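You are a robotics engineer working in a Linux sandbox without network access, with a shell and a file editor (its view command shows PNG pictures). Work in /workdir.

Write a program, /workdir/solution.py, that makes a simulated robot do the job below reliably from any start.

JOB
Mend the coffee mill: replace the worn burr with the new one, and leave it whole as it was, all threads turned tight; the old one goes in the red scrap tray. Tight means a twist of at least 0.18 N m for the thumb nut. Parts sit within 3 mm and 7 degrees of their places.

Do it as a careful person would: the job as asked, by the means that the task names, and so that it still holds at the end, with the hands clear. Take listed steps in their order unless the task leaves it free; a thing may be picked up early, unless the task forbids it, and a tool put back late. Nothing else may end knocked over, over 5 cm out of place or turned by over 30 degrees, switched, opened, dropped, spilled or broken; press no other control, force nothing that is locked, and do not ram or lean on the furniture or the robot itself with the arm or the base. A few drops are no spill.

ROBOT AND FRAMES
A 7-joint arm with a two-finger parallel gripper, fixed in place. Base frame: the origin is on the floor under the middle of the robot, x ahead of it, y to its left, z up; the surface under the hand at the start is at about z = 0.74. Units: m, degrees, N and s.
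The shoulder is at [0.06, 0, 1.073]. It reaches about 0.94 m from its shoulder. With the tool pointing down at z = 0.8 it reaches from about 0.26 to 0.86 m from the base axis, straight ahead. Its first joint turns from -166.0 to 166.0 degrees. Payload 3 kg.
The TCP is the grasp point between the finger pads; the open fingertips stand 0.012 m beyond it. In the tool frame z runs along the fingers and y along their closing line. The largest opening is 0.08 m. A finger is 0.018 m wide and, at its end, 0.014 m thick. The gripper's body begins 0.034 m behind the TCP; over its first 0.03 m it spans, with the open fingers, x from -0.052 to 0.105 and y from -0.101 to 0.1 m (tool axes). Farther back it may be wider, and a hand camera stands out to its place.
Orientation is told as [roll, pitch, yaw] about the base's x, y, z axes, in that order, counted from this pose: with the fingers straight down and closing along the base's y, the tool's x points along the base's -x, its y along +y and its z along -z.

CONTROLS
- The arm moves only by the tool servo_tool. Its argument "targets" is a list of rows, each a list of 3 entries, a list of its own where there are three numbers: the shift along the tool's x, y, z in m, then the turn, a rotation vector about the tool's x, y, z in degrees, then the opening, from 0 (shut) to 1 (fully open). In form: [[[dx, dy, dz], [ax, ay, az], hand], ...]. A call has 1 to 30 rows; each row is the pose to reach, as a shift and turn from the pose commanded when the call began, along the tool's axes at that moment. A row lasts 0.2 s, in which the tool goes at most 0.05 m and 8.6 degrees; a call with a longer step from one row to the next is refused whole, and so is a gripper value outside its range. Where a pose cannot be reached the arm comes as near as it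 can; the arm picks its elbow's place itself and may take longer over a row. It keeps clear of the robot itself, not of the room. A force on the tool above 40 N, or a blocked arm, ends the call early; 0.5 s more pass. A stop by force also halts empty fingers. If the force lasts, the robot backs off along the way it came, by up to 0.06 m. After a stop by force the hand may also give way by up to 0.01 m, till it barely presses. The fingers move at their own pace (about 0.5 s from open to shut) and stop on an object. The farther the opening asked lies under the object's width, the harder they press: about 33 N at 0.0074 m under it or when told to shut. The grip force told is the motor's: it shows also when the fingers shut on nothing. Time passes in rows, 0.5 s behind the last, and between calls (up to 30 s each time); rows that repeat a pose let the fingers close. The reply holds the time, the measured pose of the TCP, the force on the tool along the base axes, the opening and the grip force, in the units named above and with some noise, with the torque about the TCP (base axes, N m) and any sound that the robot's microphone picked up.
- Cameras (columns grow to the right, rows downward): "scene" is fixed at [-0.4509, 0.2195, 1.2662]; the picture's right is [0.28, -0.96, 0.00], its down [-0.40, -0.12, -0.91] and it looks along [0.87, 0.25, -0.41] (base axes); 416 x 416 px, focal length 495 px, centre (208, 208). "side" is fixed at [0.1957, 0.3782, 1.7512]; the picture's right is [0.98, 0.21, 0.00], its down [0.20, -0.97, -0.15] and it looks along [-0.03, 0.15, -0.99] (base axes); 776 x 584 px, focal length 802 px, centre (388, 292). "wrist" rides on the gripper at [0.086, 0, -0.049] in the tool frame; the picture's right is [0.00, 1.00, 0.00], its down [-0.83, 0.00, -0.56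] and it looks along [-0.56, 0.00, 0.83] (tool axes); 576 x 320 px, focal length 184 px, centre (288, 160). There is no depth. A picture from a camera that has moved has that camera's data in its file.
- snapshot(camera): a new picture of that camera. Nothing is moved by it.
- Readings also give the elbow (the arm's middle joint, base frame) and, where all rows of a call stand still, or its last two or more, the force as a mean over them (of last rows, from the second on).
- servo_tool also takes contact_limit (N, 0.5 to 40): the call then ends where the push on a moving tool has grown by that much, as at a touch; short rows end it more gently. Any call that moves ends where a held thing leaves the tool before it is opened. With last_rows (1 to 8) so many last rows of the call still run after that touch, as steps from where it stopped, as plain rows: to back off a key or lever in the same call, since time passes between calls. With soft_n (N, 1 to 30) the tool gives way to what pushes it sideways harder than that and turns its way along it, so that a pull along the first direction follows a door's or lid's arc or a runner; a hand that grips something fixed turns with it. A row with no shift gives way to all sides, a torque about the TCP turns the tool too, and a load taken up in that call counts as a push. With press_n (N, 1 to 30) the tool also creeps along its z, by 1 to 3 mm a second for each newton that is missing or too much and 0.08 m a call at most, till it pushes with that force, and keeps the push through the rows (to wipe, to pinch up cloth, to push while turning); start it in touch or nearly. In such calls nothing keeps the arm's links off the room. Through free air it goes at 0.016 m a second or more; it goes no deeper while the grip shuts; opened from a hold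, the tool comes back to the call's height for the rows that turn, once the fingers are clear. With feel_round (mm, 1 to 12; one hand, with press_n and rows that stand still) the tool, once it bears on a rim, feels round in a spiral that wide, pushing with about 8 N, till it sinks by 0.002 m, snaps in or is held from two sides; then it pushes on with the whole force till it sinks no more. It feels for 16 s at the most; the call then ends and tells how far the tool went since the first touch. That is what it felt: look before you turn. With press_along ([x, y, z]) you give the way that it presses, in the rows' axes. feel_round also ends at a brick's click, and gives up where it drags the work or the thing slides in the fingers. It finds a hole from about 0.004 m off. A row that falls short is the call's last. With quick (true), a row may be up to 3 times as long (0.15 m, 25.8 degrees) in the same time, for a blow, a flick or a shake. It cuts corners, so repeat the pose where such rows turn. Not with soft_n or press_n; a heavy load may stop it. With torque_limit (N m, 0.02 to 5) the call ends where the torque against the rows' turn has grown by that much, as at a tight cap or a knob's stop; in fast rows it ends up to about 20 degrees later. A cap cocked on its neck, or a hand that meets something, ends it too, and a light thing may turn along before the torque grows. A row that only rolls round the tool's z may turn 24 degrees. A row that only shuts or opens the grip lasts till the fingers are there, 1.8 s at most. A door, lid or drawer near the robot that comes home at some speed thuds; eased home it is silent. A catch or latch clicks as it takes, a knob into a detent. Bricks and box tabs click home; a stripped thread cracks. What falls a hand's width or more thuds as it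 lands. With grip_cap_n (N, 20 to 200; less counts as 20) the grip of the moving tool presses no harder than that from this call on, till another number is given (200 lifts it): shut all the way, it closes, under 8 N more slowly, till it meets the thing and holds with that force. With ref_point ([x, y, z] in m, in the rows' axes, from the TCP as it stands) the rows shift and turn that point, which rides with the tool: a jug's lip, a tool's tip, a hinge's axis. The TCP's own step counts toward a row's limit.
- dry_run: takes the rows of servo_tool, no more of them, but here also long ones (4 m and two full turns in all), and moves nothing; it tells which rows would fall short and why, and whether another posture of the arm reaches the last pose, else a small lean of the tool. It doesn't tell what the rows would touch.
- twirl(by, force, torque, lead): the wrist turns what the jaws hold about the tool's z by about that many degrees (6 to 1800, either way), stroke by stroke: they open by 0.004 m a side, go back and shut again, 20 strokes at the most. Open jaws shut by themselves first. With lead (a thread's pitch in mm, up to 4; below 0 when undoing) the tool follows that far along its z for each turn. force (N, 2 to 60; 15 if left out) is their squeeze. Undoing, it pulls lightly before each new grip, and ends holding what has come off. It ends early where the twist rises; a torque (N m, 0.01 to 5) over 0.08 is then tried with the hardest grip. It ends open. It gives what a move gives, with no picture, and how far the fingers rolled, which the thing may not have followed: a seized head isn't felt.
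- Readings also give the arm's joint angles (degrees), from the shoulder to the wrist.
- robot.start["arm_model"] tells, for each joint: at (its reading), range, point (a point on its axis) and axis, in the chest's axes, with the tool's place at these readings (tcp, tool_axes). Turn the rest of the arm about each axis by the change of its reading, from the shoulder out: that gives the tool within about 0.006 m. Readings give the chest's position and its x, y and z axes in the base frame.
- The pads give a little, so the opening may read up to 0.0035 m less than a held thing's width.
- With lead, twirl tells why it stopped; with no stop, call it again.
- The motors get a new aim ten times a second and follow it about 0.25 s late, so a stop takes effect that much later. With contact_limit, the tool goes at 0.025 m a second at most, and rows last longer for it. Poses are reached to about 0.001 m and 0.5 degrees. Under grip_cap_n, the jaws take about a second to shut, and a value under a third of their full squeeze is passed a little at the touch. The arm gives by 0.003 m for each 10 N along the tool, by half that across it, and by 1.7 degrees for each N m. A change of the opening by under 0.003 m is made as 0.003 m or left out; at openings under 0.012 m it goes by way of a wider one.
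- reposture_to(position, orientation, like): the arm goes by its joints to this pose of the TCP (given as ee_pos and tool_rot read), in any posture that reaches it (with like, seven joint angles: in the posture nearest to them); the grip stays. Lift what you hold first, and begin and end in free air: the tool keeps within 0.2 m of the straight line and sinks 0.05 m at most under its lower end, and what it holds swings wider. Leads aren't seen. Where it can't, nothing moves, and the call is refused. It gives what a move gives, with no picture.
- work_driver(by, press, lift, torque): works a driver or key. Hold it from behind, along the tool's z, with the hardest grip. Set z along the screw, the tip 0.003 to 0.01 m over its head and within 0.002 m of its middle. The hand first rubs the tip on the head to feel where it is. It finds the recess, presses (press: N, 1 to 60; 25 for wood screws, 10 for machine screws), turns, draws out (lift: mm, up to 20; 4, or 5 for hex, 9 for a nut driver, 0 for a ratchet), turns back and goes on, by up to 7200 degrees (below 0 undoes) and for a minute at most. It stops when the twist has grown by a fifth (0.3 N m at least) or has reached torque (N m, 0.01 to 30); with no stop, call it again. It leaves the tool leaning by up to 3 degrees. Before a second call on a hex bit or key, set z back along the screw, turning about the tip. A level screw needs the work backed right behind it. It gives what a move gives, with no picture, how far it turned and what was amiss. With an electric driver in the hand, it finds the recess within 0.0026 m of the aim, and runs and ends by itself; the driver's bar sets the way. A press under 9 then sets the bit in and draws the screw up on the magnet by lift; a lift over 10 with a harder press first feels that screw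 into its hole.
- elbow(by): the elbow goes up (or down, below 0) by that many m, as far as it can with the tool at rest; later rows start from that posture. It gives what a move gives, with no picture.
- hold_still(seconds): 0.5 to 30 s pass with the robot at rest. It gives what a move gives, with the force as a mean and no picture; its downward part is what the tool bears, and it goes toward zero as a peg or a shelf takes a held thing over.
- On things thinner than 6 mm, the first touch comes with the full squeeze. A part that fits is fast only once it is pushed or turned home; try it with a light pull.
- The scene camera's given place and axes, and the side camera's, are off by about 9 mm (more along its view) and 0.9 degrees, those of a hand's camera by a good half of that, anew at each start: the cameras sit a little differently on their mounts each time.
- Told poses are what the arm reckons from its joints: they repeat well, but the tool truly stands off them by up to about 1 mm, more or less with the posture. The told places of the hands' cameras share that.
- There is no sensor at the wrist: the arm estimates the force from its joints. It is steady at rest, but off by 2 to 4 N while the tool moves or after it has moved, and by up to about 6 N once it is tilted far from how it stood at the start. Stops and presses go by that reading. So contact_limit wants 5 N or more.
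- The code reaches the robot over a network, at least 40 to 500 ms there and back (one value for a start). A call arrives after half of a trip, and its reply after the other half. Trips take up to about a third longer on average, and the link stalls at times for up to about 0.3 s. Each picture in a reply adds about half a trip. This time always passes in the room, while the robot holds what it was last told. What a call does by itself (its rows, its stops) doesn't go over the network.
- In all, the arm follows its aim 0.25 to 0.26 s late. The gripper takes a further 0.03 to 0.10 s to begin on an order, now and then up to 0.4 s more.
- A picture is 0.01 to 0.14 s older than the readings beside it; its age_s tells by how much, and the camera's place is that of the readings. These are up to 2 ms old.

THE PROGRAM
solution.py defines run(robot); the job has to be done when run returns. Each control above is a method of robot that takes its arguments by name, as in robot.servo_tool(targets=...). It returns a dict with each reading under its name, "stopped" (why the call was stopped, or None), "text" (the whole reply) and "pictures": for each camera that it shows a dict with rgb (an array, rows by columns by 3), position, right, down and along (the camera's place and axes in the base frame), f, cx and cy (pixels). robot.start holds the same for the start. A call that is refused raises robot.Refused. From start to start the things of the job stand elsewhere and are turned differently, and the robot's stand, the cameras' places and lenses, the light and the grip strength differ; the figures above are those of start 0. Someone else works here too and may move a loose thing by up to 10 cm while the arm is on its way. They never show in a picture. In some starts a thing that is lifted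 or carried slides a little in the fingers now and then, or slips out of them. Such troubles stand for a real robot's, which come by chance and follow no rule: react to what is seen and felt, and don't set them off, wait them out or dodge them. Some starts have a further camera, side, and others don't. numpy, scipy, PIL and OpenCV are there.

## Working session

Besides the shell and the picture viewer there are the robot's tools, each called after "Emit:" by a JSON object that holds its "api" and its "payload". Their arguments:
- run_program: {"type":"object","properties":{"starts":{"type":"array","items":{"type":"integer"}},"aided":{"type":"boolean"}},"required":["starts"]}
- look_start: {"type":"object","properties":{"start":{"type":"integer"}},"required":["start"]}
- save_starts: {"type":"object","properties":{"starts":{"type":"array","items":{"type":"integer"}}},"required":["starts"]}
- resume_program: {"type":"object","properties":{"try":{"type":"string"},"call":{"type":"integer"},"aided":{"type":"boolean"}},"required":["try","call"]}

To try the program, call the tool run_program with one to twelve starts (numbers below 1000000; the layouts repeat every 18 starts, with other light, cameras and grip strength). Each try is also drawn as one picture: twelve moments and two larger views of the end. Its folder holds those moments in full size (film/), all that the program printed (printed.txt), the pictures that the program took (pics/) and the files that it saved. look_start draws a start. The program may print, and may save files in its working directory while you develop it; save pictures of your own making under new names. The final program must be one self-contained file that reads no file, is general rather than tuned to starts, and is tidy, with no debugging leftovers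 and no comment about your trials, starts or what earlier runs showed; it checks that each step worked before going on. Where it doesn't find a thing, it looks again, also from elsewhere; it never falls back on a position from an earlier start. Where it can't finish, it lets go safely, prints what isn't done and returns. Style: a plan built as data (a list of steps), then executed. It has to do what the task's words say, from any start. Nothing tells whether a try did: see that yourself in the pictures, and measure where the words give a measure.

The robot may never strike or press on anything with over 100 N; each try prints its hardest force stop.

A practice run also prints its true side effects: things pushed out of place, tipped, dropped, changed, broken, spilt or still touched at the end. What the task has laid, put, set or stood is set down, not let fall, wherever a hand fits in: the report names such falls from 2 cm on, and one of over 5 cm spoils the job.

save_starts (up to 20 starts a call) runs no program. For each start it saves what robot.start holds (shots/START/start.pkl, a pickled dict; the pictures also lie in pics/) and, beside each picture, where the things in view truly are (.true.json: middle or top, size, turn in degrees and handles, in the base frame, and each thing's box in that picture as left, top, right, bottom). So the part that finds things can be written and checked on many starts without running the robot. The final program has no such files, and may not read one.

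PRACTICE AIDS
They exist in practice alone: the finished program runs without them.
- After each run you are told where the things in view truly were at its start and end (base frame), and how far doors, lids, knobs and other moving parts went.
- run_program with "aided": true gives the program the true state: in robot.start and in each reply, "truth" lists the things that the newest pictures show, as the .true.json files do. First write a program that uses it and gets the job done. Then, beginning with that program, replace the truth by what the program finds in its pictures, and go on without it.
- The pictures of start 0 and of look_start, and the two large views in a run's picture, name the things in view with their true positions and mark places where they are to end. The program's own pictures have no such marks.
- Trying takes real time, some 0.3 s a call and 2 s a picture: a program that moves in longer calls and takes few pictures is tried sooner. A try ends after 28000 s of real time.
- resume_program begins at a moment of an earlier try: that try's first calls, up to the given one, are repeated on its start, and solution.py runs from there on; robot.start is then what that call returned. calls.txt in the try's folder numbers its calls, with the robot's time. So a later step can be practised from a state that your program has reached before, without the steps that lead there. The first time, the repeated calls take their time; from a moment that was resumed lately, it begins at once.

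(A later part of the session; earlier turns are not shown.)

```bash
cd /workdir; cat src/a_head.py src/b_arm.py src/c_shapes.py
```

```text
"""Replace the burr of a hand coffee mill.

The hand camera finds the mill, the tray and the parts by fitting their outlines to its
pictures.  Every grasp is chosen for reach and clearance, and every step of PLAN checks
its own result.  Lengths are in metres, angles in degrees, poses are 4 x 4 matrices.
"""
from contextlib import suppress
from dataclasses import dataclass, replace
from functools import partial

import cv2
import numpy as np
from scipy.spatial import ConvexHull
from scipy.spatial.transform import Rotation

UP = np.array([0.0, 0.0, 1.0])


class Failed(Exception):
    """A step cannot be finished."""


class Slipped(Exception):
    """The held part has left the fingers."""


# ---------------------------------------------------------------------------- geometry

def pose(position=(0, 0, 0), turn=(0, 0, 0)):
    """The pose with this position and this rotation vector."""
    result = np.eye(4)
    result[:3, :3] = cv2.Rodrigues(np.radians(np.asarray(turn, float)))[0]
    result[:3, 3] = position
    return result


def upright(position, yaw=0.0):
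    return pose(position, (0, 0, yaw))


FINGERS_DOWN = pose(turn=(0, 180, 0))


def tool_pose(position, yaw, lean=0.0):
    """The tool pointing down; a positive lean about its closing line lifts the camera."""
    return upright(position, yaw) @ FINGERS_DOWN @ pose(turn=(0, lean, 0))


def raised(frame, by):
    return pose(UP * by) @ frame


def backed(tool, by):
    """The tool raised by that much within the plane of its pads."""
    way = UP - tool[:3, 1] * tool[2, 1]
    return pose(way * by / way[2]) @ tool


def at_height(frame, z):
    return raised(frame, z - frame[2, 3])


def inverse(frame):
    return np.linalg.inv(frame)


def apply(frame, points):
    return np.asarray(points) @ frame[:3, :3].T + frame[:3, 3]


def turn_of(frame):
    return Rotation.from_matrix(frame[:3, :3]).as_rotvec(degrees=True)


def bearing(vector):
    return np.degrees(np.arctan2(vector[1], vector[0]))


def heading(angle):
    """Level unit vectors at these bearings."""
    angle = np.radians(angle)
    return np.stack([np.cos(angle), np.sin(angle), np.zeros_like(angle)], -1)


def wrap(angle):
    return (angle + 180.0) % 360.0 - 180.0


def tilt_of(frame):
    return np.degrees(np.arccos(np.clip(frame[2, 2], -1, 1)))


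def apart(a, b):
    """The level distance between two poses."""
    return np.linalg.norm(a[:2, 3] - b[:2, 3])


def grid(*ranges):
    """All combinations of the given values, one to a row."""
    return np.stack(np.meshgrid(*ranges, indexing="ij"), -1).reshape(-1, len(ranges))


def box_distance(points, low, high):
    outside = np.maximum(np.subtract(low, points), np.subtract(points, high))
    return np.linalg.norm(np.maximum(outside, 0), axis=-1) + np.minimum(outside.max(-1), 0)


def box_corners(low, high):
    return grid(*zip(low, high))


# ----------------------------------------------------------------------------- the arm

REACH = 0.95
FULL_OPENING = 0.08
FINGERTIP = 0.012
EMPTY = 0.009           # an opening under which the fingers hold nothing, or only the spindle
HAND_BOXES = (((-0.031, -0.103, -0.125), (0.031, 0.103, -0.035)),      # body
              ((-0.053, -0.020, -0.075), (-0.030, 0.020, -0.034)),     # block on its back
              ((0.030, -0.020, -0.095), (0.115, 0.020, -0.036)),       # camera
              ((-0.045, -0.095, -0.165), (0.045, 0.045, -0.105)))      # flange


def finger_boxes(opening):
    half = opening / 2
    boxes = []
    for near, far, thick in ((-0.010, FINGERTIP, 0.016), (-0.036, -0.010, 0.028)):
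        boxes.append(((-0.011, half, near), (0.011, half + thick, far)))
        boxes.append(((-0.011, -half - thick, near), (0.011, -half, far)))
    return tuple(boxes)


class Kinematics:
    """The arm's joints, and its links as capsules."""

    def __init__(self, start):
        model = start["arm_model"]
        chest = pose(start["chest position"])
        chest[:3, :3] = np.transpose(start["chest axes"])
        self.zero = np.array(model["at"])
        self.low, self.high = np.transpose(model["range"])
        self.points = apply(chest, model["point"])
        self.axes = np.array(model["axis"]) @ chest[:3, :3].T
        tool = pose(model["tcp"])
        tool[:3, :3] = Rotation.from_matrix(np.transpose(model["tool_axes"])).as_matrix()
        self.tool = chest @ tool
        self.shoulder = self.points[1]
        self.roll_middle = (self.low[6] + self.high[6]) / 2
        elbow, wrist = self.points[3], self.points[5]
        hinge, forearm, side, down = self.axes[3:]
        head = self.points[6] + down * ((wrist - self.points[6]) @ down)
        self.capsules = ((2, self.shoulder, elbow, 0.075),
                         (3, elbow - 0.05 * hinge, elbow + 0.05 * hinge, 0.07),
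                         (3, elbow, wrist - 0.2 * forearm, 0.075),
                         (4, wrist - 0.2 * forearm, wrist + 0.085 * side, 0.058),
                         (5, wrist, head, 0.065),
                         (5, head - 0.04 * down, head + 0.05 * down, 0.052))

    def links(self, joints):
        frames, frame = [], np.eye(4)
        for point, axis, angle in zip(self.points, self.axes, joints - self.zero):
            step = pose(turn=axis * angle)
            step[:3, 3] = point - step[:3, :3] @ point
            frame = frame @ step
            frames.append(frame)
        return np.array(frames)

    def forward(self, joints):
        return self.links(joints)[-1] @ self.tool

    def solve(self, target, seed):
        """Joints that reach the target with the seed's third joint, or None."""
        joints, free = np.array(seed, float), [0, 1, 3, 4, 5, 6]
        for _ in range(30):
            links = self.links(joints)
            tool = links[-1] @ self.tool
            error = np.r_[target[:3, 3] - tool[:3, 3], 0.3 * np.radians(turn_of(target @ inverse(tool)))]
            if np.linalg.norm(error) < 2e-4:
                inside = np.all(joints > self.low + 8) and np.all(joints < self.high - 8)
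                return joints if inside and joints[3] > 42 else None
            axes = np.einsum("nij,nj->ni", links[:, :3, :3], self.axes)
            points = np.einsum("nij,nj->ni", links[:, :3, :3], self.points) + links[:, :3, 3]
            jacobian = np.c_[np.cross(axes, tool[:3, 3] - points), 0.3 * axes][free]
            step = np.degrees(np.linalg.solve(jacobian @ jacobian.T + 1e-4 * np.eye(6), jacobian @ error))
            joints[free] += step * min(1, 25 / np.abs(step).max())
        return None

    def posture(self, target, swing=0.0):
        """Joints for the target with the elbow up and swung sideways by about that much."""
        azimuth = bearing(target[:3, 3] - self.shoulder)
        roll = wrap(azimuth - bearing(target[:3, 1]) + 90 - self.roll_middle) + self.roll_middle
        return self.solve(target, [azimuth - swing / 2, 20, swing, 100, 0, 60, roll])

    def link_clearance(self, joints, cloud):
        links, nearest = self.links(joints), np.inf
        for link, a, b, radius in self.capsules:
            a, b = apply(links[link], [a, b])
            along = np.clip((cloud - a) @ (b - a) / np.sum((b - a) ** 2), 0, 1)
            nearest = min(nearest, np.linalg.norm(cloud - a - along[:, None] * (b - a), axis=1).min() - radius)
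        return nearest


def clearance(tool, boxes, cloud):
    """The least distance from boxes that ride with the tool to the points of a cloud."""
    local = apply(inverse(tool), cloud)
    local = local[np.sum(local ** 2, 1) < 0.25 ** 2]
    return min(box_distance(local, *box).min(initial=0.1) for box in boxes)


class Arm:
    """The robot's controls in terms of poses in the base frame."""

    def __init__(self, robot):
        self.robot = robot
        self.kinematics = Kinematics(robot.start)
        self.reading = robot.start
        self.aim = self.tool
        self.opening = min(self.width, FULL_OPENING)
        self.holding = False

    @property
    def tool(self):
        frame = pose(self.reading["ee_pos"])
        frame[:3, :3] = Rotation.from_euler("xyz", self.reading["tool_rot"], degrees=True).as_matrix()
        return frame @ FINGERS_DOWN

    @property
    def joints(self):
        return np.array(self.reading["joint angles"])

    @property
    def width(self):
        return self.reading["grip_width"]

    @property
    def twist(self):
        """The torque about the upright that acts on the tool."""
        return self.reading["ft_torque"][2]

    def _note(self, reply, aim):
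        """Takes in a reply, and tells whether the call ran to its end."""
        self.reading = reply
        astray = np.linalg.norm(aim[:3, 3] - self.tool[:3, 3]) > 0.003
        self.aim = self.tool if reply["stopped"] or astray else aim
        if self.holding and (self.width < EMPTY or "left the tool" in (reply["stopped"] or "")):
            self.holding = False
            raise Slipped
        return not reply["stopped"]

    def rows(self, rows, **options):
        """Runs rows of (shift, turn, opening), given in the tool's axes."""
        targets = [[np.asarray(shift, float).tolist(), np.asarray(turn, float).tolist(), opening / FULL_OPENING]
                   for shift, turn, opening in rows]
        self.opening = rows[-1][2]
        return self._note(self.robot.servo_tool(targets=targets, **options), self.aim @ pose(*rows[-1][:2]))

    def line(self, target, step=0.025, **options):
        """Moves straight to the target; False if something stopped the tool on the way."""
        change = inverse(self.aim) @ target
        shift, turn = change[:3, 3], turn_of(change)
        count = int(np.clip(np.ceil(max(np.linalg.norm(shift) / step, np.linalg.norm(turn) / 7)), 1, 29))
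        shares = np.minimum(np.arange(1, count + 2) / count, 1)
        return self.rows([(shift * share, turn * share, self.opening) for share in shares], **options)

    def roll(self, angle, rise=0.0):
        """Turns the upright tool about its axis, anticlockwise as seen from above."""
        count = int(np.ceil(abs(angle) / 20))
        shares = np.minimum(np.arange(1, count + 2) / count, 1)
        return self.rows([(-UP * rise * share, -UP * angle * share, self.opening) for share in shares])

    def feel_down(self, radius):
        """Presses the load down, and feels round in a spiral till it sinks."""
        self.rows([((0, 0, 0), (0, 0, 0), self.opening)] * 10, press_n=8, feel_round=radius * 1000,
                  press_along=(-UP @ self.aim[:3, :3]).tolist())

    def swing(self, target, joints, halvings=3):
        """Goes by the joints to the target, in the given posture; a way that is refused is gone in halves."""
        angles = Rotation.from_matrix((target @ FINGERS_DOWN)[:3, :3]).as_euler("xyz", degrees=True)
        with suppress(self.robot.Refused):
            return self._note(self.robot.reposture_to(
                position=target[:3, 3].tolist(), orientation=angles.tolist(), like=joints.tolist()), target)
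        if not halvings:
            raise Failed("the arm finds no way there")
        halfway = (self.joints + joints) / 2
        return (self.swing(self.kinematics.forward(halfway), halfway, halvings - 1)
                and self.swing(target, joints, halvings - 1))

    def set_fingers(self, opening, **options):
        self.holding = False
        self.rows([((0, 0, 0), (0, 0, 0), opening)] * 2, **options)



# ------------------------------------------------------------------------------ shapes

def segment(a, b, spacing):
    """Points and tangents along a straight edge."""
    length = np.sqrt((b - a) @ (b - a))
    count = int(round(length / spacing))
    shares = (np.arange(count)[:, None] + 0.5) / max(count, 1)
    return a + shares * (b - a), np.broadcast_to((b - a) / length, (count, 3))


def passage(points, rays, low, high):
    """How far along each ray it enters and leaves a box."""
    near, far = ((corner - points) / np.where(rays == 0, 1e-9, rays) for corner in (low, high))
    return np.maximum(np.minimum(near, far).max(1), 0), np.maximum(near, far).min(1)


class Lathe:
    """A solid turned about an upright axis from (radius, height) corners, foot first."""

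    def __init__(self, corners, bore=0.0, rings=None, at=(0, 0, 0), hollow=False):
        self.radii, self.heights = np.transpose(corners) / 1000
        self.bore, self.at, self.hollow = bore / 1000, np.divide(at, 1000), hollow
        ends = [(bore, corners[0][1]), (bore, corners[-1][1])] if bore else []
        self.rings = np.divide(list(corners if rings is None else rings) + ends, 1000)

    def blocks(self, points, rays):
        widest, points = self.radii.max(), points - self.at
        enter, leave = passage(points, rays, (-widest, -widest, self.heights[0]), (widest, widest, self.heights[-1]))
        blocked = leave > enter + 5e-4
        along = np.linspace(enter[blocked], leave[blocked], 16)[1:-1]
        x, y, z = points[blocked].T[:, None] + rays[blocked].T[:, None] * along
        radius = np.hypot(x, y)
        inside = (radius > self.bore) & (radius < np.interp(z, self.heights, self.radii) - 3e-4)
        blocked[blocked] = inside.any(0) & ~(self.hollow & inside.all(0))
        return blocked

    def depth(self, points):
        x, y, z = (points - self.at).T
        radius = np.hypot(x, y)
        return np.min([np.interp(z, self.heights, self.radii) - radius, radius - self.bore if self.bore else radius + 1,
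                       z - self.heights[0], self.heights[-1] - z], 0) - self.hollow

    def lines(self, eye, spacing):
        """Points and tangents of its rings, and of its flanks as the eye sees them."""
        for radius, height in self.rings:
            count = int(max(10, 2 * np.pi * radius / spacing))
            out = heading(np.arange(count) * 360 / count)
            yield self.at + radius * out + height * UP, out[:, [1, 0, 2]] * (-1, 1, 0)
        eye = eye - self.at
        for r0, r1, z0, z1 in zip(self.radii, self.radii[1:], self.heights, self.heights[1:]):
            cosine = (r0 + (r1 - r0) / (z1 - z0) * (eye[2] - z0)) / max(np.hypot(*eye[:2]), 1e-6)
            if abs(cosine) < 1:
                for out in heading(bearing(eye) + np.degrees(np.arccos(cosine)) * np.array([-1, 1])):
                    yield segment(self.at + r0 * out + z0 * UP, self.at + r1 * out + z1 * UP, spacing)

    def surface(self, spacing):
        corners, rings = np.c_[self.radii, self.heights], []
        for a, b in zip(corners, corners[1:]):
            for radius, z in np.linspace(a, b, int(np.linalg.norm(b - a) / spacing) + 2):
                angles = np.linspace(0, 360, int(2 * np.pi * radius / spacing) + 6, endpoint=False)
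                rings.append(self.at + radius * heading(angles) + z * UP)
        return np.unique(np.vstack(rings), axis=0)


class Block:
    """A box between two corners."""

    def __init__(self, low, high):
        self.low, self.high = np.divide(low, 1000), np.divide(high, 1000)
        self.corners = box_corners(self.low, self.high)

    def blocks(self, points, rays):
        enter, leave = passage(points, rays, self.low + 2e-4, self.high - 2e-4)
        return leave > enter

    def depth(self, points):
        return -box_distance(points, self.low, self.high)

    def lines(self, eye, spacing):
        return [segment(self.corners[i], self.corners[i | bit], spacing)
                for i in range(8) for bit in (1, 2, 4) if not i & bit]

    def surface(self, spacing):
        points = grid(*(np.linspace(a, b, int((b - a) / spacing) + 2) for a, b in zip(self.low, self.high)))
        return points[box_distance(points[:, :2], self.low[:2], self.high[:2]) > -1e-4]


class Sheet:
    """A flat piece of card with three or four corners, of whose sides the first few are free edges."""

    def __init__(self, corners, free):
        self.corners, self.free = np.divide(corners, 1000), free
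        self.sides = np.roll(self.corners, -1, 0) - self.corners
        self.normal = np.cross(*self.sides[:2])

    def blocks(self, points, rays):
        along = (self.corners[0] - points) @ self.normal / (rays @ self.normal + 1e-15)
        inward = np.cross(self.normal, self.sides)
        inside = (points + along[:, None] * rays) @ inward.T > np.sum(self.corners * inward, 1)
        return (along > 0.002) & inside.all(1)

    def lines(self, eye, spacing):
        return [segment(corner, corner + side, spacing) for corner, side in zip(self.corners[:self.free], self.sides)]

    def surface(self, spacing):
        a, b, c, d = self.corners[[0, 1, 2, -1]]
        s, t = grid(*(np.linspace(0, 1, int(np.linalg.norm(e) / spacing) + 2) for e in (b - a, d - a))).T[..., None]
        return (a + s * (b - a)) * (1 - t) + (d + s * (c - d)) * t


class Shape:
    """Solids, given in millimetres, that make up one rigid body."""

    def __init__(self, *solids, spacing=0.002):
        self.solids, self.spacing = solids, spacing
        self.cloud = np.vstack([solid.surface(1.5 * spacing) for solid in solids])

    def hides(self, points, eye):
        """Which of the points it hides from the eye."""
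        rays = eye - points
        rays /= np.linalg.norm(rays, axis=1, keepdims=True)
        return np.any([solid.blocks(points, rays) for solid in self.solids], 0)

    def depths(self, frame, points):
        """How deep each point lies in the shape at this pose; below zero if it is outside."""
        return np.max([solid.depth(apply(inverse(frame), points)) for solid in self.solids], 0)

    def outline(self, eye, spacing=None):
        """The edges that the eye sees, as points and tangents in the shape's own frame."""
        lines = [line for solid in self.solids for line in solid.lines(eye, spacing or self.spacing)]
        points, tangents = map(np.vstack, zip(*lines))
        seen = ~self.hides(points, eye)
        return points[seen], tangents[seen]
```

```bash
cd /workdir; cat src/c_things.py src/d_vision.py
```

```text
# ------------------------------------------------------------------------------ things

# Colours as ranges of (log red - log green, log green - log blue, log green).
BROWN = (0.33, 0.45, -3), (0.75, 1.9, 0)
BRASS = (0.05, 0.45, -3), (0.38, 2.4, 1)
BEECH = (0.12, 0.16, -1.6), (0.34, 0.55, 1)
RED = (0.35, -0.15, -4), (2.2, 0.45, 0)
STEEL = (-0.08, -0.1, -4), (0.18, 0.22, 1)
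BLACK = (-0.1, -0.15, -4), (0.35, 0.4, -1)
WHITE = (-0.06, -0.06, -0.45), (0.14, 0.2, 1)
ANY_COLOUR = (-9, -9, -9), (9, 9, 9)


@dataclass(eq=False)
class Thing:
    """A rigid thing, with its origin at the middle of its foot."""
    name: str
    shape: Shape
    symmetry: int      # the turn about its upright axis after which it looks the same; 0 if round
    colour: tuple
    patch: np.ndarray  # points of it that have this colour

    def resting(self, turn):
        """Its pose, turned like this, when it rests on a level top over the origin."""
        frame = pose(turn=turn_of(turn))
        middle = apply(frame, self.shape.solids[0].heights.mean() * UP)
        return pose(-np.r_[middle[:2], apply(frame, self.shape.cloud)[:, 2].min()]) @ frame


@dataclass(eq=False)
class Part(Thing):
    seat: float        # height of its foot above the table in the whole mill
    grip: float        # height above its foot of the TCP that holds it
    waists: tuple      # its cylinders, as (distance from its axis, lowest height, greatest height)
    width: float       # what the fingers read on them
    tumbles: tuple     # turns that leave it lying stably on a level top
    proof: float       # likeness from which it counts as found where nothing leads one to expect it

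    def centre_lines(self, frame):
        """Points a millimetre apart along the axis of each cylinder."""
        return [apply(frame, grid([x], [0], np.arange(low, high, 0.001))) for x, low, high in self.waists]


SPINDLE_TOP = 0.155
THREAD_LENGTH = 0.007  # how far above its seat the nut leaves the thread
THREAD_PITCH = 0.00125
TRAY_FLOOR = 0.004
NUT_CORNERS = [(8, 0), (8, 4), (12.6, 4.1), (12.6, 14.4), (11.9, 15)]
NUT_RINGS = [(8, 0), (12.6, 4.1), (11.9, 15)]

MILL = Thing("mill", Shape(
    Block((-58, -58, 0), (58, 58, 7)), Block((-52, -52, 7), (52, 52, 74)), Block((-56, -56, 74), (56, 56, 79)),
    Lathe([(23, 79), (23, 86), (41, 95), (53, 107)], rings=[(54, 107), (50, 107.5)], hollow=True),
    Lathe([(4, 82), (4, 155)], rings=[]), spacing=0.004), 90, BROWN, Block((-30, -30, 25), (30, 30, 85)).corners)
WHOLE_MILL = replace(MILL, shape=Shape(
    *MILL.shape.solids[:-1], Lathe([(10.5, 107), (10.5, 143)], rings=[]),
    Lathe(NUT_CORNERS, 3.9, NUT_RINGS[1:], at=(0, 0, 143)), spacing=0.003))
TRAY = Thing("scrap tray", Shape(Block((-55, -42.5, 0), (55, 42.5, 20)), spacing=0.004),
             180, RED, Block((-42, -30, 6), (42, 30, 16)).corners)
LEAFLET = Thing("leaflet stand", Shape(
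    Sheet([(96, 210, 1), (-96, 210, 1), (-96, -210, 1), (96, -210, 1)], 3),
    Sheet([(96, 210, 1), (-56, 210, 265), (-56, -210, 265), (96, -210, 1)], 3),
    *(Sheet([(-90, y, 1), (96, y, 1), (-10, y, 184)], 0) for y in (-130, 130)), spacing=0.008),
    360, WHITE, np.array([(x, y, z) for x, z in ((-70, 0), (60, 0), (20, 132), (-40, 237)) for y in (-180, 0, 180)]) / 1000)

NUT = Part("thumb nut", Shape(Lathe(NUT_CORNERS, 3.9, NUT_RINGS)), 0, BRASS, Block((-7, -7, 5), (7, 7, 11)).corners,
           seat=0.143, grip=0.0145, waists=((0, 0.004, 0.015),), width=0.0248,
           tumbles=((0, 90, 0), (0, 180, 0)), proof=0.48)
HUB = Thing("crank's hub", Shape(Lathe([(10.5, 0), (10.5, 16)], 3.8)), 0, BLACK, Block((-5, -5, 3), (5, 5, 13)).corners)
KNOB = Thing("crank's knob", Shape(Lathe([(7.8, 4), (11.2, 16), (11.1, 22), (8, 31)], rings=[(8, 31)], at=(70, 0, 0))),
             0, BEECH, Block((66, -4, 12), (74, 4, 26)).corners)
CRANK = Part(
    "crank", Shape(*HUB.shape.solids, Block((9, -6, 0), (76, 6, 3)), *KNOB.shape.solids), 360, BEECH, KNOB.patch,
    seat=0.127, grip=0.0145, waists=((0, 0, 0.016), (0.07, 0.013, 0.025)), width=0.0214,
    tumbles=((90, 0, 0), (-90, 0, 0), (73, 3, 0), (-73, 3, 0), (0, 168, 0)), proof=0.5)
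NEW_BURR = Part("new burr", Shape(
    Lathe([(16.3, 0), (10.4, 19.5), (10.1, 20), (10.1, 44.4), (9.6, 45)], 3.8, [(16.3, 0), (9.6, 45)])),
    0, STEEL, Block((-5, -5, 14), (5, 5, 38)).corners,
    seat=0.082, grip=0.043, waists=((0, 0.023, 0.045),), width=0.0194, tumbles=((0, 98, 0),), proof=0.39)
WORN_BURR = replace(NEW_BURR, name="worn burr", colour=BROWN)


def by_outline(part):
    """The part without its colour, which glare or the mirrored hopper can hide; only the nut is too plain for that."""
    return part if part is NUT else replace(part, colour=ANY_COLOUR)


# ------------------------------------------------------------------------------ seeing

LOOSE = [0.003] * 3 + [10] * 3      # how far a fit may shift and turn a part that lies any way up


class View:
    """A picture and the place of its camera."""

    def __init__(self, picture, mount=np.eye(4), tool=None, opening=FULL_OPENING):
        self.told = pose(picture["position"])
        self.told[:3, :3] = np.transpose([picture["right"], picture["down"], picture["along"]])
        self.frame = self.told @ mount
        self.focal, self.centre = picture["f"], np.array([picture["cx"], picture["cy"]]) - 0.5
        self.rgb = cv2.GaussianBlur(np.asarray(picture["rgb"], np.float32) / 255, (0, 0), 0.6)
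        self.colour = np.log(self.rgb + 0.04) @ np.float32([[1, 0, 0], [-1, 1, 1], [0, -1, 0]])
        self.glare = np.float32([0.15, 0, 0]) * (self.rgb[..., :1] > 0.97)      # red that may be cut off at white
        self.tints = {}
        self.tone = np.log(self.rgb + 0.12)
        self.tone += 0.8 * (self.tone - self.tone.mean(2, keepdims=True))
        self.usable = np.ones(self.rgb.shape[:2], np.float32)
        if tool is not None:
            for box in finger_boxes(opening):
                corners = self.project(apply(tool, box_corners(*box)))
                cv2.fillConvexPoly(self.usable, cv2.convexHull(corners.round().astype(np.int32)), 0)
        dx, dy = (cv2.Scharr(self.tone, -1, *order, scale=1 / 32) for order in ((1, 0), (0, 1)))
        self.energy = (dx * dx + dy * dy).mean(2)
        doubled = np.dstack([(dx * dx - dy * dy).mean(2), 2 * (dx * dy).mean(2)])
        self.grain = doubled * (self.usable / (self.energy + 0.03 ** 2))[..., None]

    @property
    def eye(self):
        return self.frame[:3, 3]

    def project(self, points, frame=None):
        frame = self.frame if frame is None else frame
        x, y, z = frame[:3, :3].T @ points.reshape(-1, 3).T - (frame[:3, 3] @ frame[:3, :3])[:, None]
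        scale = self.focal / np.maximum(z, 1e-3)
        return np.c_[self.centre[0] + scale * x, self.centre[1] + scale * y].reshape(*points.shape[:-1], 2)

    def normals(self, points, tangents):
        along = self.project(points + 1e-4 * tangents) - self.project(points)
        along /= np.linalg.norm(along, axis=-1, keepdims=True) + 1e-12
        return along[..., ::-1] * (1, -1)

    def pixel_size(self, point):
        return np.linalg.norm(point - self.eye) / self.focal

    @staticmethod
    def sample(image, pixels):
        count = pixels.size // 2
        table = np.zeros((count // 500 + 1, 500, 2), np.float32)
        table.reshape(-1, 2)[:count] = pixels.reshape(-1, 2)
        values = cv2.remap(image, table.clip(-9, 9999), None, cv2.INTER_LINEAR).reshape(-1, *image.shape[2:])
        return values[:count].reshape(pixels.shape[:-1] + image.shape[2:])

    def sees(self, points, hidden_by=()):
        """Which points lie in the picture, clear of the fingers and of these (shape, pose) pairs."""
        seen = self.sample(self.usable, self.project(points)) > 0.99
        for shape, frame in hidden_by:
            back = inverse(frame)
            seen[seen] = ~shape.hides(apply(back, points[seen]), apply(back, self.eye))
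        return seen

    def outline(self, shape, frame, spacing=None):
        """The edges of a shape at this pose, as points and tangents in the base frame."""
        points, tangents = shape.outline(apply(inverse(frame), self.eye), spacing)
        return apply(frame, points), tangents @ frame[:3, :3].T

    def edges(self, points, tangents, reach):
        """For each point of an outline: the best edge across it, its normal and its weight."""
        pixels, normals = self.project(points), self.normals(points, tangents)
        steps = np.arange(-reach - 1, reach + 1.25, 0.5)
        line = pixels[:, None] + steps[:, None] * normals[:, None]
        sideways = normals[:, None, ::-1] * (1, -1)
        profile = sum(self.sample(self.tone, line + side * sideways) for side in (-0.8, 0, 0.8)) / 3
        slope = np.linalg.norm(profile[:, 2:] - profile[:, :-2], axis=2) / np.sqrt(3)
        before, here, after = slope[:, :-2], slope[:, 1:-1], slope[:, 2:]
        steps = steps[2:-2]
        merit = np.sqrt(here) * np.exp(-(steps / reach) ** 2) * (here >= before) * (here > after)
        best = np.arange(len(points)), merit.argmax(1)
        bend = np.maximum(2 * here[best] - before[best] - after[best], 1e-6)
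        offset = steps[best[1]] + np.clip(0.25 * (after[best] - before[best]) / bend, -0.25, 0.25)
        found = pixels + offset[:, None] * normals
        weight = here[best] ** 2 / (here[best] ** 2 + 0.05 ** 2) * (merit[best] > 0)
        return found, normals, weight * (self.sample(self.usable, line[:, [0, -1]]).min(1) > 0.99)

    def agreement(self, points, normals, grain):
        """How well the picture's edges run along an outline, point by point (1 at best)."""
        (nx, ny), field = normals.T, self.sample(grain, self.project(points))
        return field[..., 0] * (nx * nx - ny * ny) + field[..., 1] * 2 * nx * ny

    def tint(self, thing, frame, shifts=np.zeros((1, 3))):
        """How much of the thing's colour shows where it would lie, for each shift of the pose (1 at best)."""
        if thing.colour not in self.tints:
            low, high = thing.colour
            miss = np.maximum(box_distance(self.colour, low - self.glare, high), 0)
            self.tints[thing.colour] = np.float32(np.exp(-(miss / 0.1) ** 2)) * self.usable
        pixels = self.project(apply(frame, thing.patch) + shifts[:, None])
        shown = np.maximum(self.sample(self.usable, pixels).mean(1), 0.6)
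        return self.sample(self.tints[thing.colour], pixels).mean(1) / shown

    def likeness(self, thing, frame, hidden_by=()):
        """How much the picture looks like the thing at this pose (1 at best)."""
        points, tangents = self.outline(thing.shape, frame)
        seen = self.sees(points, hidden_by)
        agreement = self.agreement(points[seen], self.normals(points[seen], tangents[seen]), self.grain)
        return agreement.sum() / max(seen.sum(), 0.6 * len(seen), 1) * min(1, 0.2 + self.tint(thing, frame)[0])


def search(views, thing, spots, turns, blur=1.0, count=1):
    """The poses, of all these spots and turns, at which the views look most like the thing."""
    scores = np.zeros((len(turns), len(spots)))
    tiles = np.unique(np.round((spots - spots.mean(0)) / (0.06 * blur)), axis=0, return_inverse=True)[1].ravel()
    for view in views:
        grain = cv2.GaussianBlur(view.grain, (0, 0), blur)
        for score, turn in zip(scores, turns):
            tint = view.tint(thing, turn, spots)
            for tile in np.unique(tiles[tint > 0.4]):
                here = (tiles == tile) & (tint > 0.4)
                middle = spots[here].mean(0)
                spacing = 3 * blur * view.pixel_size(middle)
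                points, tangents = view.outline(thing.shape, pose(middle) @ turn, spacing)
                moved = points + (spots[here] - middle)[:, None]
                agreement = view.agreement(moved, view.normals(points, tangents), grain).sum(1) / max(len(points), 1)
                score[here] += agreement * np.minimum(1, 0.2 + tint[here])
    best = []
    while len(best) < count and scores.max() > 0:
        turn, spot = np.unravel_index(scores.argmax(), scores.shape)
        best.append(pose(spots[spot]) @ turns[turn])
        scores[:, np.linalg.norm(spots - spots[spot], axis=1) < 0.012 * blur] = 0
    return best


def robust_step(residual, weight, spread, values, tolerance):
    """One Gauss-Newton step on pixel residuals, with a prior that holds the values near zero."""
    here = residual(values)
    jacobian = np.transpose([(residual(values + 1e-3 * unit) - here) / 1e-3 for unit in np.diag(spread)])
    step = np.zeros(len(values))
    for _ in range(4):
        trust = weight / (1 + ((here + jacobian @ step) / tolerance) ** 2) ** 2
        normal = jacobian.T * trust @ jacobian + np.eye(len(values))
        step = -np.linalg.solve(normal, jacobian.T * trust @ here + values / spread)
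    return values + step * spread


def fit(views, shape, frame, spread, axes=None, mount_spread=None, reaches=(3, 2, 2, 1.5), hidden_by=()):
    """Refines a shape's pose, which may shift and turn by about its spread, in these axes or the base's.

    With a mount_spread the place of the camera is refined as well, alike in all the views.
    """
    axes = pose(frame[:3, 3]) if axes is None else axes
    spread = np.maximum(np.r_[spread, mount_spread or ()], 1e-6)
    values, cameras = np.zeros(len(spread)), [view.frame for view in views]

    def poses(trial):
        change = pose(trial[6:9], trial[9:]) if mount_spread else np.eye(4)
        return axes @ pose(trial[:3], trial[3:6]) @ inverse(axes) @ frame, [camera @ change for camera in cameras]

    def residual(trial):
        moved, placed = poses(trial)
        return np.concatenate([np.sum((view.project(apply(moved, points), camera) - found) * normals, 1)
                               for view, camera, (points, found, normals, _) in zip(views, placed, matches)])

    for reach in reaches:
        now, matches = poses(values)[0], []
        for view in views:
            points, tangents = view.outline(shape, now)
            seen = view.sees(points, hidden_by)
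            matches.append((apply(inverse(now), points[seen]), *view.edges(points[seen], tangents[seen], reach)))
        values = robust_step(residual, np.concatenate([match[-1] for match in matches]), spread, values, reach / 2)
        for view, camera in zip(views, poses(values)[1]):
            view.frame = camera
    return poses(values)[0]


def calibrate(views, mill):
    """Corrects the hand camera's place in views from all round the whole mill; gives the mill's pose."""
    spots = mill[:3, 3] + grid(*[np.arange(-0.025, 0.026, 0.0025)] * 2, np.arange(-0.015, 0.016, 0.003))
    turn = pose(turn=turn_of(mill))
    seen = [(view, frame[:3, 3] - mill[:3, 3]) for view in views for frame in search([view], WHOLE_MILL, spots, [turn], 1.5)]
    if len(seen) < 3:
        raise Failed("the mill does not show from all sides")
    effects = np.vstack([np.c_[np.eye(3)[:, :2], -view.frame[:3, :3]] for view, _ in seen])
    shifts, weight = np.concatenate([shift for _, shift in seen]), np.ones(3 * len(seen))
    for _ in range(5):
        values = np.linalg.lstsq(effects * weight[:, None], shifts * weight, rcond=None)[0]
        weight = 1 / (1 + ((effects @ values - shifts) / 0.004) ** 2)
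    for view in views:
        view.frame = view.frame @ pose(values[2:])
    return fit(views, WHOLE_MILL.shape, pose((*values[:2], 0)) @ mill, (0.005, 0.005, 0, 0, 0, 5),
               mount_spread=[0.005] * 3 + [0.5] * 3, reaches=(3, 2, 2, 1.5, 1.5, 1.5))


def disc(centre, radius, step):
    """Level spots round a centre."""
    ticks = np.arange(-radius, radius + step / 2, step)
    spots = grid(ticks, ticks, [0])
    return centre + spots[np.linalg.norm(spots, axis=1) <= radius]


def ball(centre, radius, step):
    spots = grid(*[np.arange(-radius, radius + step / 2, step)] * 3)
    return centre + spots[np.linalg.norm(spots, axis=1) <= radius]


def likeness(views, thing, frame, hidden_by=()):
    """How much the better half of the views look like the thing at this pose."""
    values = sorted(view.likeness(thing, frame, hidden_by) for view in views)
    return np.mean(values[len(values) // 2:])


def best_first(sightings):
    return sorted(sightings, key=lambda sighting: -sighting[0])


def sightings(views, thing, spots, turns, spread, blur, hidden_by):
    """Pairs of likeness and pose for a thing at one of these spots and turns, the best first."""
    reaches = (3 * blur, 3 * blur, 2 * blur, 2, 1.5)
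    poses = [fit(views, thing.shape, frame, spread, reaches=reaches, hidden_by=hidden_by)
             for frame in search(views, thing, spots, turns, blur, count=5)]
    return best_first((likeness(views, thing, frame, hidden_by), frame) for frame in poses)


def resting_sightings(views, thing, spots, blur=1.0, hidden_by=(), tumble=None):
    """Sightings of a thing that stands on one of the spots, or lies there with this tumble."""
    rest = np.eye(4) if tumble is None else thing.resting(pose(turn=tumble))
    symmetry = thing.symmetry or 360 * (abs(rest[2, 2]) < 0.99)
    turns = [upright((0, 0, 0), yaw) @ rest for yaw in range(0, symmetry or 1, 5 if thing.symmetry > 180 else 10)]
    return sightings(views, thing, spots, turns, (0.005 * blur, 0.005 * blur, 0, 0, 0, 8), blur, hidden_by)


def spindle_sightings(views, part, seat, hidden_by):
    """Sightings of a part that is on the spindle, at its seat or higher up."""
    spots = seat[:3, 3] + np.outer(np.arange(-0.003, SPINDLE_TOP - part.seat + 0.003, 0.0005), UP)
    turns = [upright((0, 0, 0), yaw) for yaw in range(0, part.symmetry or 1, 3)]
    spread = (0.0003, 0.0003, 0.002, *[3 * bool(part.symmetry)] * 3)
    return sightings(views, by_outline(part), spots, turns, spread, 1, hidden_by)


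def free_sightings(views, thing, spots, hidden_by):
    """Sightings of a round thing that lies any way up, with its middle at one of the spots."""
    middle = pose(-thing.patch.mean(0))
    turns = [upright((0, 0, 0), toward) @ pose(turn=(0, tilt, 0)) @ middle for tilt in range(0, 181, 15)
             for toward in np.arange(0, 360, 15 / max(np.sin(np.radians(tilt)), 0.01))]
    spots = spots[np.sort([view.tint(thing, middle, spots) for view in views], 0)[len(views) // 2] > 0.5]
    return sightings(views, thing, spots, turns, LOOSE, 1.8, hidden_by) if len(spots) else []


def free_crank_sightings(views, spots, hidden_by):
    """Sightings of the crank that lies any way up, with its hub or its knob at one of the spots."""
    found = []
    for end, count, doubt in ((HUB, 3, 0), (KNOB, 1, 24)):
        middle = end.patch.mean(0)
        turns = [pose(turn=wobble) @ pose(turn=(flip, 0, 0)) @ upright((0, 0, 0), spin) @ pose(-middle)
                 for wobble in disc(np.zeros(3), doubt, 8) for flip, spin in grid((0, 180), range(0, 360, 4))]
        for _, frame in free_sightings(views, end, spots, hidden_by)[:count]:
            found += sightings(views, CRANK, apply(frame, [middle]), [pose(turn=turn_of(frame)) @ turn for turn in turns],
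                               LOOSE, 2.5, hidden_by)
    return found


def leaning_sightings(views, part, frame, hidden_by):
    """Sightings of a part that leans on something, near to a pose that lies level."""
    middle = apply(frame, part.patch.mean(0))
    turns = [pose(turn=turn) @ pose(-middle) @ frame for turn in ball(np.zeros(3), 48, 12)]
    return sightings(views, part, ball(middle, 0.012, 0.002), turns, LOOSE, 2, hidden_by)


def bare_table(views, centre, hidden_by):
    """Spots of the plain table top round a centre, and for each how far it is bare all round."""
    step, count = 0.004, 201
    ticks = (np.arange(count) - count // 2) * step
    spots = centre + grid(ticks, ticks, [0])
    sightings, plain = np.zeros((2, len(spots)))
    for view in views:
        seen = view.sees(spots, hidden_by)
        sightings += seen
        plain += seen & (view.sample(cv2.dilate(view.energy, np.ones((3, 3))), view.project(spots)) < 0.035 ** 2)
    plain = np.uint8((plain >= 2) & (plain > 0.4 * sightings))
    room = cv2.distanceTransform(np.pad(plain.reshape(count, count), 1), cv2.DIST_L2, 5)[1:-1, 1:-1] * step
    labels = cv2.connectedComponents(np.uint8(room > 0.012))[1].ravel()
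    near = (np.linalg.norm(spots - centre, axis=1) < 0.12) & (labels > 0)
    joined = np.isin(labels, labels[near])
    return spots[joined], room.ravel()[joined]
```

```bash
cd /workdir; cat src/e_bench.py src/f_sight.py
```

```text
# ------------------------------------------------------------------------------ moving

HOVER = 0.06
SAG = 0.005             # how far a load may hang lower than it was last seen
HAND_CORNERS = np.vstack([box_corners(*box) for box in HAND_BOXES])


@dataclass
class Stance:
    tool: np.ndarray
    swing: float
    cost: float


class Bench:
    """The things on the table as last seen, and the ways of the arm among them."""

    def __init__(self, arm):
        self.arm, self.kinematics = arm, arm.kinematics
        self.height = 0.74
        self.places = {}                  # each thing's pose
        self.lost = {}                    # for things without a known pose, the point where they last were
        self.seats = {}                   # each part's pose in the whole mill
        self.bare = self.room = None      # spots of bare table, and the free radius round each
        self.load = self.hold = None      # the part in the hand, and its pose in the tool's frame

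    def lose(self, thing):
        """Notes that a thing is no longer where it was."""
        if thing is self.load:
            self.lost[thing], self.load = self.arm.tool[:3, 3], None
        elif thing in self.places:
            self.lost[thing] = self.places.pop(thing)[:3, 3]

    def on_spindle(self, part):
        return part in self.places and apart(self.places[part], self.seats[part]) < 0.004

    def in_tray(self, points):
        if TRAY not in self.places:
            return np.zeros(len(points), bool)
        walls = TRAY.shape.solids[0]
        return box_distance(apply(inverse(self.places[TRAY]), points)[:, :2], walls.low[:2], walls.high[:2]) < 0

    def floor(self, centre, radius, step):
        """Spots on the table or in the tray round a centre."""
        spots = disc(np.r_[centre[:2], self.height], radius, step)
        return spots + np.outer(self.in_tray(spots), UP * TRAY_FLOOR)

    def leeway(self, spots):
        """How far each spot lies from the table's edge and from the end of the arm's reach."""
        edges = ConvexHull(self.bare[:, :2]).equations
        reach = np.linalg.norm((spots - self.kinematics.shoulder)[:, :2], axis=1)
        return np.minimum(-(spots[:, :2] @ edges[:, :2].T + edges[:, 2]).max(1), 0.88 - reach)

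    def cloud(self, without=None):
        return np.vstack([apply(frame, thing.shape.cloud) for thing, frame in self.places.items()
                          if thing is not without] + [-UP])

    def can_rest(self, part, frame):
        """Whether a lost part at this pose would touch something and sink into nothing."""
        if any(twin.shape is part.shape and apart(frame, place) < 0.01 for twin, place in self.places.items()):
            return False
        points = apply(frame, part.shape.cloud)
        sunk = max(part.shape.depths(frame, self.cloud()).max(), MILL.shape.depths(self.places[MILL], points).max(),
                   self.height - points[:, 2].min())
        return -0.006 < sunk < 0.004

    def screens(self, without=None):
        """All that may hide something from the camera, as (shape, pose) pairs."""
        places = {**self.places, **({self.load: self.arm.tool @ self.hold} if self.load else {})}
        return [(thing.shape, frame) for thing, frame in places.items() if thing is not without]

    def hand_cost(self, tool, opening, cloud):
        """What the hand lacks of ample room at this pose and on its way down to it."""
        fingers = finger_boxes(opening)
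        body = apply(tool, HAND_CORNERS)[:, 2].min() - self.height
        if body < 0.002 or apply(tool, box_corners(*fingers[0]))[:, 2].min() < self.height + 0.0007:
            return np.inf
        near = cloud[np.linalg.norm(cloud - tool[:3, 3], axis=1) < 0.11]
        tips = min(clearance(backed(tool, by), fingers, near) for by in (0, 0.02, 0.04))
        for by in (0, HOVER, 2 * HOVER):
            if tips < 0.0007 or (body := min(body, clearance(backed(tool, by), HAND_BOXES, cloud))) < 0.002:
                return np.inf
        return max(0, 0.025 - body) + max(0, 0.008 - tips)

    def choose(self, options, opening):
        """Of (tool pose, cost) options the one that best suits hand and arm, or None."""
        cloud, best = self.cloud(), Stance(None, 0, np.inf)
        for tool, cost in sorted(options, key=lambda option: option[1]):
            if cost >= best.cost:
                break
            if np.linalg.norm(tool[:3, 3] - self.kinematics.shoulder) > REACH:
                continue
            cost += self.hand_cost(tool, opening, cloud)
            for swing in (0, -30, 30, -60, 60):
                if cost + 1e-4 * abs(swing) >= best.cost:
                    break
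                postures = [self.kinematics.posture(backed(tool, by), swing) for by in (0, 2 * HOVER)]
                if any(joints is None for joints in postures):
                    continue
                room = min(self.kinematics.link_clearance(joints, cloud) for joints in postures)
                strain = max(0, abs(postures[0][6] - self.kinematics.roll_middle) - 100) + max(0, 55 - postures[0][3])
                total = cost + 1e-4 * (abs(swing) + strain) + max(0, 0.035 - room)
                if room > 0.005 and total < best.cost:
                    best = Stance(tool, swing, total)
        return best if best.cost < np.inf else None

    def path_clearance(self, start, end):
        """The least room that arm, hand and load have between two postures."""
        cloud, boxes = self.cloud(), HAND_BOXES + finger_boxes(self.arm.width)
        if self.load:
            load = apply(self.hold, self.load.shape.cloud)
            boxes += ((load.min(0), load.max(0) + (0, 0, SAG)),)
        least = np.inf
        for joints in np.linspace(start, end, int(np.abs(end - start).max() / 4) + 8):
            tool = self.kinematics.forward(joints)
            least = min(least, clearance(tool, boxes, cloud), self.kinematics.link_clearance(joints, cloud),
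                        tool[2, 3] - self.height - 0.04)
        return least

    def go(self, target, swing=0.0):
        """Takes the tool to the target: up, across by the lowest way that is clear, and down."""
        arm, here, final = self.arm, self.arm.tool, self.kinematics.posture(target, swing)
        if final is None:
            raise Failed("the arm does not reach there")
        if apart(here, target) < 0.015 and np.abs(final - arm.joints).max() < 15:
            arm.line(target)
            return
        most_room, way = 0.003, None
        lowest = (min if self.load else max)(here[2, 3], target[2, 3])
        for level in np.arange(lowest, self.height + 0.5, 0.015):
            stops = [at_height(end, max(end[2, 3], level)) for end in (here, target)] + [target]
            postures = [self.kinematics.solve(stops[0], arm.joints), self.kinematics.posture(stops[1], swing), final]
            room = -np.inf if any(joints is None for joints in postures) else self.path_clearance(*postures[:2])
            if room > most_room:
                most_room, way = room, zip(stops, postures)
            if room > (0.012 if self.load else 0.018):
                break
        if not way:
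            raise Failed("there is no clear way for the arm")
        for stop, joints in way:
            if np.abs(joints - arm.joints).max() > 1 and not arm.swing(stop, joints):
                raise Failed("the arm met something on its way")


# ----------------------------------------------------------------------------- finding

SURE = 0.38     # likeness from which a thing counts as seen where it is expected


class Sight:
    """Finds things with the hand camera, and notes their places on the bench."""

    def __init__(self, robot, bench):
        self.robot, self.bench, self.arm, self.places = robot, bench, bench.arm, bench.places
        self.mount = np.eye(4)      # from the hand camera's told place to its true one

    def look(self):
        picture = self.robot.snapshot(camera="wrist")["pictures"]["wrist"]
        return View(picture, self.mount, self.arm.tool, self.arm.width)

    def look_from(self, spot, height, turn, back=0.0):
        """A view of the spot from about that height, with the hand turned from its middle and drawn back."""
        outward = bearing(spot - self.arm.kinematics.shoulder)
        yaw = outward - self.arm.kinematics.roll_middle + turn
        place = np.r_[spot[:2], self.bench.height + height] - back * heading(yaw)
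        stance = self.bench.choose([(tool_pose(place + shift * heading(outward) + lift * UP, yaw), abs(shift) + lift)
                                    for shift, lift in 0.03 * grid(range(-12, 13), range(7))], self.arm.width)
        if not stance:
            raise Failed("the arm finds no place to look from")
        self.bench.go(stance.tool, stance.swing)
        return self.look()

    def spot(self, thing, views, centre, radius):
        """Seeks a thing that stands on the table near a centre; notes its place if it is there."""
        centre = np.r_[centre[:2], self.bench.height]
        blur = {TRAY: 2, LEAFLET: 4, WHOLE_MILL: 1.5}.get(thing, 1)
        step = 1.6 * blur * min(view.pixel_size(centre) for view in views)
        spots = (self.bench.floor if isinstance(thing, Part) else disc)(centre, radius, step)
        found = resting_sightings(views, thing, spots, blur, self.bench.screens(thing))
        if thing in self.places:
            found = best_first((score + 0.08 * (apart(frame, self.places[thing]) < 0.006), frame) for score, frame in found)
        if not found or found[0][0] < SURE:
            return False
        self.places[thing] = found[0][1]
        return True

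    def look_round(self, spot, height):
        """Views of a spot from up to three sides, as far as the arm gets there."""
        views = []
        for turn in sorted((-110, 0, 110), reverse=bool(self.arm.joints[6] < self.arm.kinematics.roll_middle)):
            with suppress(Failed):
                views.append(self.look_from(spot, height, turn))
        return views

    def lying(self, part, views, centre, radius):
        """Sightings of a part that stands or lies on the table near a centre."""
        spots = self.bench.floor(centre, radius, 1.6 * min(view.pixel_size(centre) for view in views))
        return best_first(sighting for tumble in (None, *part.tumbles)
                          for sighting in resting_sightings(views, part, spots, 1, self.bench.screens(), tumble))

    def examine(self, part, centre, radius):
        """Looks closely for a lost part that lies any way up; notes its place if it is there."""
        bench, screens = self.bench, self.bench.screens()
        views = self.look_round(centre, centre[2] - bench.height + 0.1)
        if len(views) < 2:
            return False
        level = self.lying(part, views, centre, radius + 0.03)
        found = best_first(level + spindle_sightings(views, part, bench.seats[part], screens))
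        found = [(score, frame) for score, frame in found if bench.can_rest(part, frame)]
        if not found or found[0][0] < part.proof + 0.1:
            spots = ball(centre, radius, 0.003)
            spots = spots[(spots[:, 2] > bench.height + 0.005) & (MILL.shape.depths(self.places[MILL], spots) < -0.005)]
            mirrors = part is NEW_BURR and centre[2] > self.places[MILL][2, 3] + part.seat
            free = (free_crank_sightings(views, spots, screens) if part is CRANK else
                    free_sightings(views, by_outline(part) if mirrors else part, spots, screens))
            free += [sighting for _, frame in level[:2] for sighting in leaning_sightings(views, part, frame, screens)]
            found = best_first(found + [(score - 0.03, frame) for score, frame in free if bench.can_rest(part, frame)])
        if not found or found[0][0] < part.proof:
            return False
        frame = found[0][1]
        self.places[part] = upright(frame[:3, 3], bearing(frame[:3, 0])) if tilt_of(frame) < 8 else frame
        return True

    def scan(self, thing, spot):
        """Looks for a lost thing on the table round a spot; notes its place if it is there."""
        views = self.look_round(spot, 0.22)
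        if not views or not isinstance(thing, Part):
            return bool(views) and self.spot(thing, views, spot, 0.2)
        examined = [-UP]
        level = [sighting for sighting in self.lying(thing, views, spot, 0.2) if self.bench.can_rest(thing, sighting[1])]
        for score, frame in level[:4]:
            middle = thing.centre_lines(frame)[0].mean(0)
            if score > thing.proof - 0.1 and np.linalg.norm(np.array(examined) - middle, axis=1).min() > 0.02:
                examined.append(middle)
                if self.examine(thing, middle, 0.025):
                    return True
        return False

    def hunt(self, thing):
        """Looks for a thing where it last was, in the hopper, and from one place after another round the mill."""
        bench, mill = self.bench, self.places[MILL][:3, 3]
        bench.lose(thing)
        last = np.r_[bench.lost.get(thing, mill)[:2], bench.height]
        spots = [last]
        for distance, count in ((0.15, 5), (0.33, 9)):
            ring = mill + distance * heading(bearing(last - mill) + np.arange(1, count + 1) * 360 / count)
            spots += [spot for spot in ring if np.linalg.norm(bench.bare - spot, axis=1).min() < 0.08]
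        looks = [partial(self.scan, thing, spot) for spot in spots]
        if isinstance(thing, Part):
            looks.insert(int(np.linalg.norm(last - mill) > 0.06), partial(self.examine, thing, mill + 0.11 * UP, 0.06))
        if not any(look() for look in looks):
            raise Failed(f"the {thing.name} is nowhere to be seen")

    def see_hold(self):
        """Sees whether the held part has slid in the fingers; gives the view."""
        view, part, tool = self.look(), self.bench.load, self.arm.tool
        expected, model = tool @ self.bench.hold, by_outline(part)
        axes = tool @ pose(turn=(0, 30, 0))      # its z runs across the line of sight, where a slide shows
        slides = np.outer(np.arange(-0.012, 0.0121, 0.0007), axes[:3, 2])
        turns = [pose(turn=tool[:3, 1] * angle) @ pose(-tool[:3, 3]) @ expected for angle in range(-30, 31, 3)]
        frames = [fit([view], part.shape, frame, (0.0002, 0.0002, 0.002, 0.3, 4 if part is CRANK else 0.5, 0.3), axes)
                  for frame in [expected] + search([view], model, tool[:3, 3] + slides, turns, 1.5)]
        far = inverse(tool) @ frames[-1] @ inverse(self.bench.hold)
        handicaps = (0, 0.06, 0.15 + 0.006 * np.linalg.norm(turn_of(far)) + 10 * np.linalg.norm(far[:3, 3]))
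        scores = [view.likeness(model, frame) - handicap for frame, handicap in zip([expected] + frames, handicaps)]
        self.bench.hold = inverse(tool) @ ([expected] + frames)[np.argmax(scores)]
        return view

    def finds_nut_reversed(self):
        """Sees which way up the gripped nut is, as its collar shows only from close by; True if not as noted."""
        view, noted = self.look(), self.places[NUT]
        frames = noted, noted @ pose(UP * NUT.shape.cloud[:, 2].max(), (180, 0, 0))
        as_noted, turned = (view.likeness(NUT, fit([view], NUT.shape, frame, [0.0015] * 3 + [3] * 3)) for frame in frames)
        if turned > as_noted + 0.05:
            self.places[NUT] = frames[1]
        return self.places[NUT] is not noted

    def see_on_spindle(self, part):
        """Sees how far above its seat a part stands on the spindle; None if it is not there."""
        seat = self.bench.seats[part]
        found = spindle_sightings([self.look()], part, seat, self.bench.screens(part))
        if not found or found[0][0] < (0.2 if part is NUT else SURE):
            return None
        frame = found[0][1]
        self.places[part] = upright((*seat[:2, 3], frame[2, 3]), bearing(frame[:3, 0]))
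        return frame[2, 3] - seat[2, 3]

    def find_mill(self):
        """Finds the mill roughly, and gives the view from above that shows it."""
        reach = disc(np.r_[self.arm.kinematics.shoulder[:2], self.bench.height], 0.92, 0.006)
        guesses = []
        for camera in ("side", "scene", "wrist"):
            if camera in self.robot.start["pictures"] and not any(score > 0.5 for score, _ in guesses):
                guesses += resting_sightings([View(self.robot.start["pictures"][camera])], WHOLE_MILL, reach, 2)
        spots = [frame[:3, 3] for _, frame in best_first(guesses)[:3]]
        for spot in spots + [0.6 * heading(angle) for angle in (0, 35, -35, 70, -70, 105, -105)]:
            for turn in (-45, 60):
                view = self.look_from(spot, 0.37, turn, back=0.06)
                if self.spot(WHOLE_MILL, [view], spot, 0.25):
                    return view
        raise Failed("the mill is nowhere to be seen")

    def feel_table_height(self, mill):
        """Touches the top of the nut with shut fingers."""
        self.arm.set_fingers(0)
        stack = NUT.seat + NUT.shape.cloud[:, 2].max() + FINGERTIP
        above = pose(mill[:3, 3] + UP * (stack + 0.012)) @ pose(turn=turn_of(self.arm.aim))
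        self.arm.line(above)
        if self.arm.line(raised(above, -0.03), step=0.002, contact_limit=6):
            raise Failed("the fingers did not meet the top of the mill")
        self.bench.height = self.arm.tool[2, 3] - stack - 0.0003
        self.arm.line(above)

    def survey(self):
        """Measures the mill and the hand camera's place, then finds the other things and the bare table."""
        bench, views = self.bench, [self.find_mill()]
        mill = self.places[WHOLE_MILL]
        for height, turn in ((0.25, -120), (0.25, 0), (0.25, 120), (0.2, 90), (0.2, 0), (0.2, -90)):
            views.append(self.look_from(mill[:3, 3], height, turn))
        mill = calibrate(views[1:], mill)
        self.feel_table_height(mill)
        mill = calibrate(views[1:], at_height(mill, bench.height))
        if likeness(views[1:], WHOLE_MILL, mill) < 0.5:
            raise Failed("the mill does not look as it should")
        self.mount = inverse(views[-1].told) @ views[-1].frame
        views[0].frame = views[0].told @ self.mount
        del self.places[WHOLE_MILL]
        self.places[MILL] = mill
        seats = bench.seats = {part: raised(mill, part.seat) for part in (NUT, CRANK, WORN_BURR, NEW_BURR)}
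        cranks = spindle_sightings(views[1:], CRANK, seats[CRANK], [(NUT.shape, seats[NUT])])
        if not cranks or cranks[0][0] < SURE:
            raise Failed("the crank is not to be seen on the mill")
        seats[CRANK] = upright(seats[CRANK][:3, 3], bearing(cranks[0][1][:3, 0]))
        self.places.update({part: seats[part] for part in (NUT, CRANK, WORN_BURR)})
        bench.bare, bench.room = bare_table(views, mill[:3, 3], bench.screens())
        self.spot(LEAFLET, views[:4], mill[:3, 3], 0.45)
        for thing in (TRAY, NEW_BURR):
            if not self.spot(thing, views[:4], mill[:3, 3], 0.33):
                self.hunt(thing)
```

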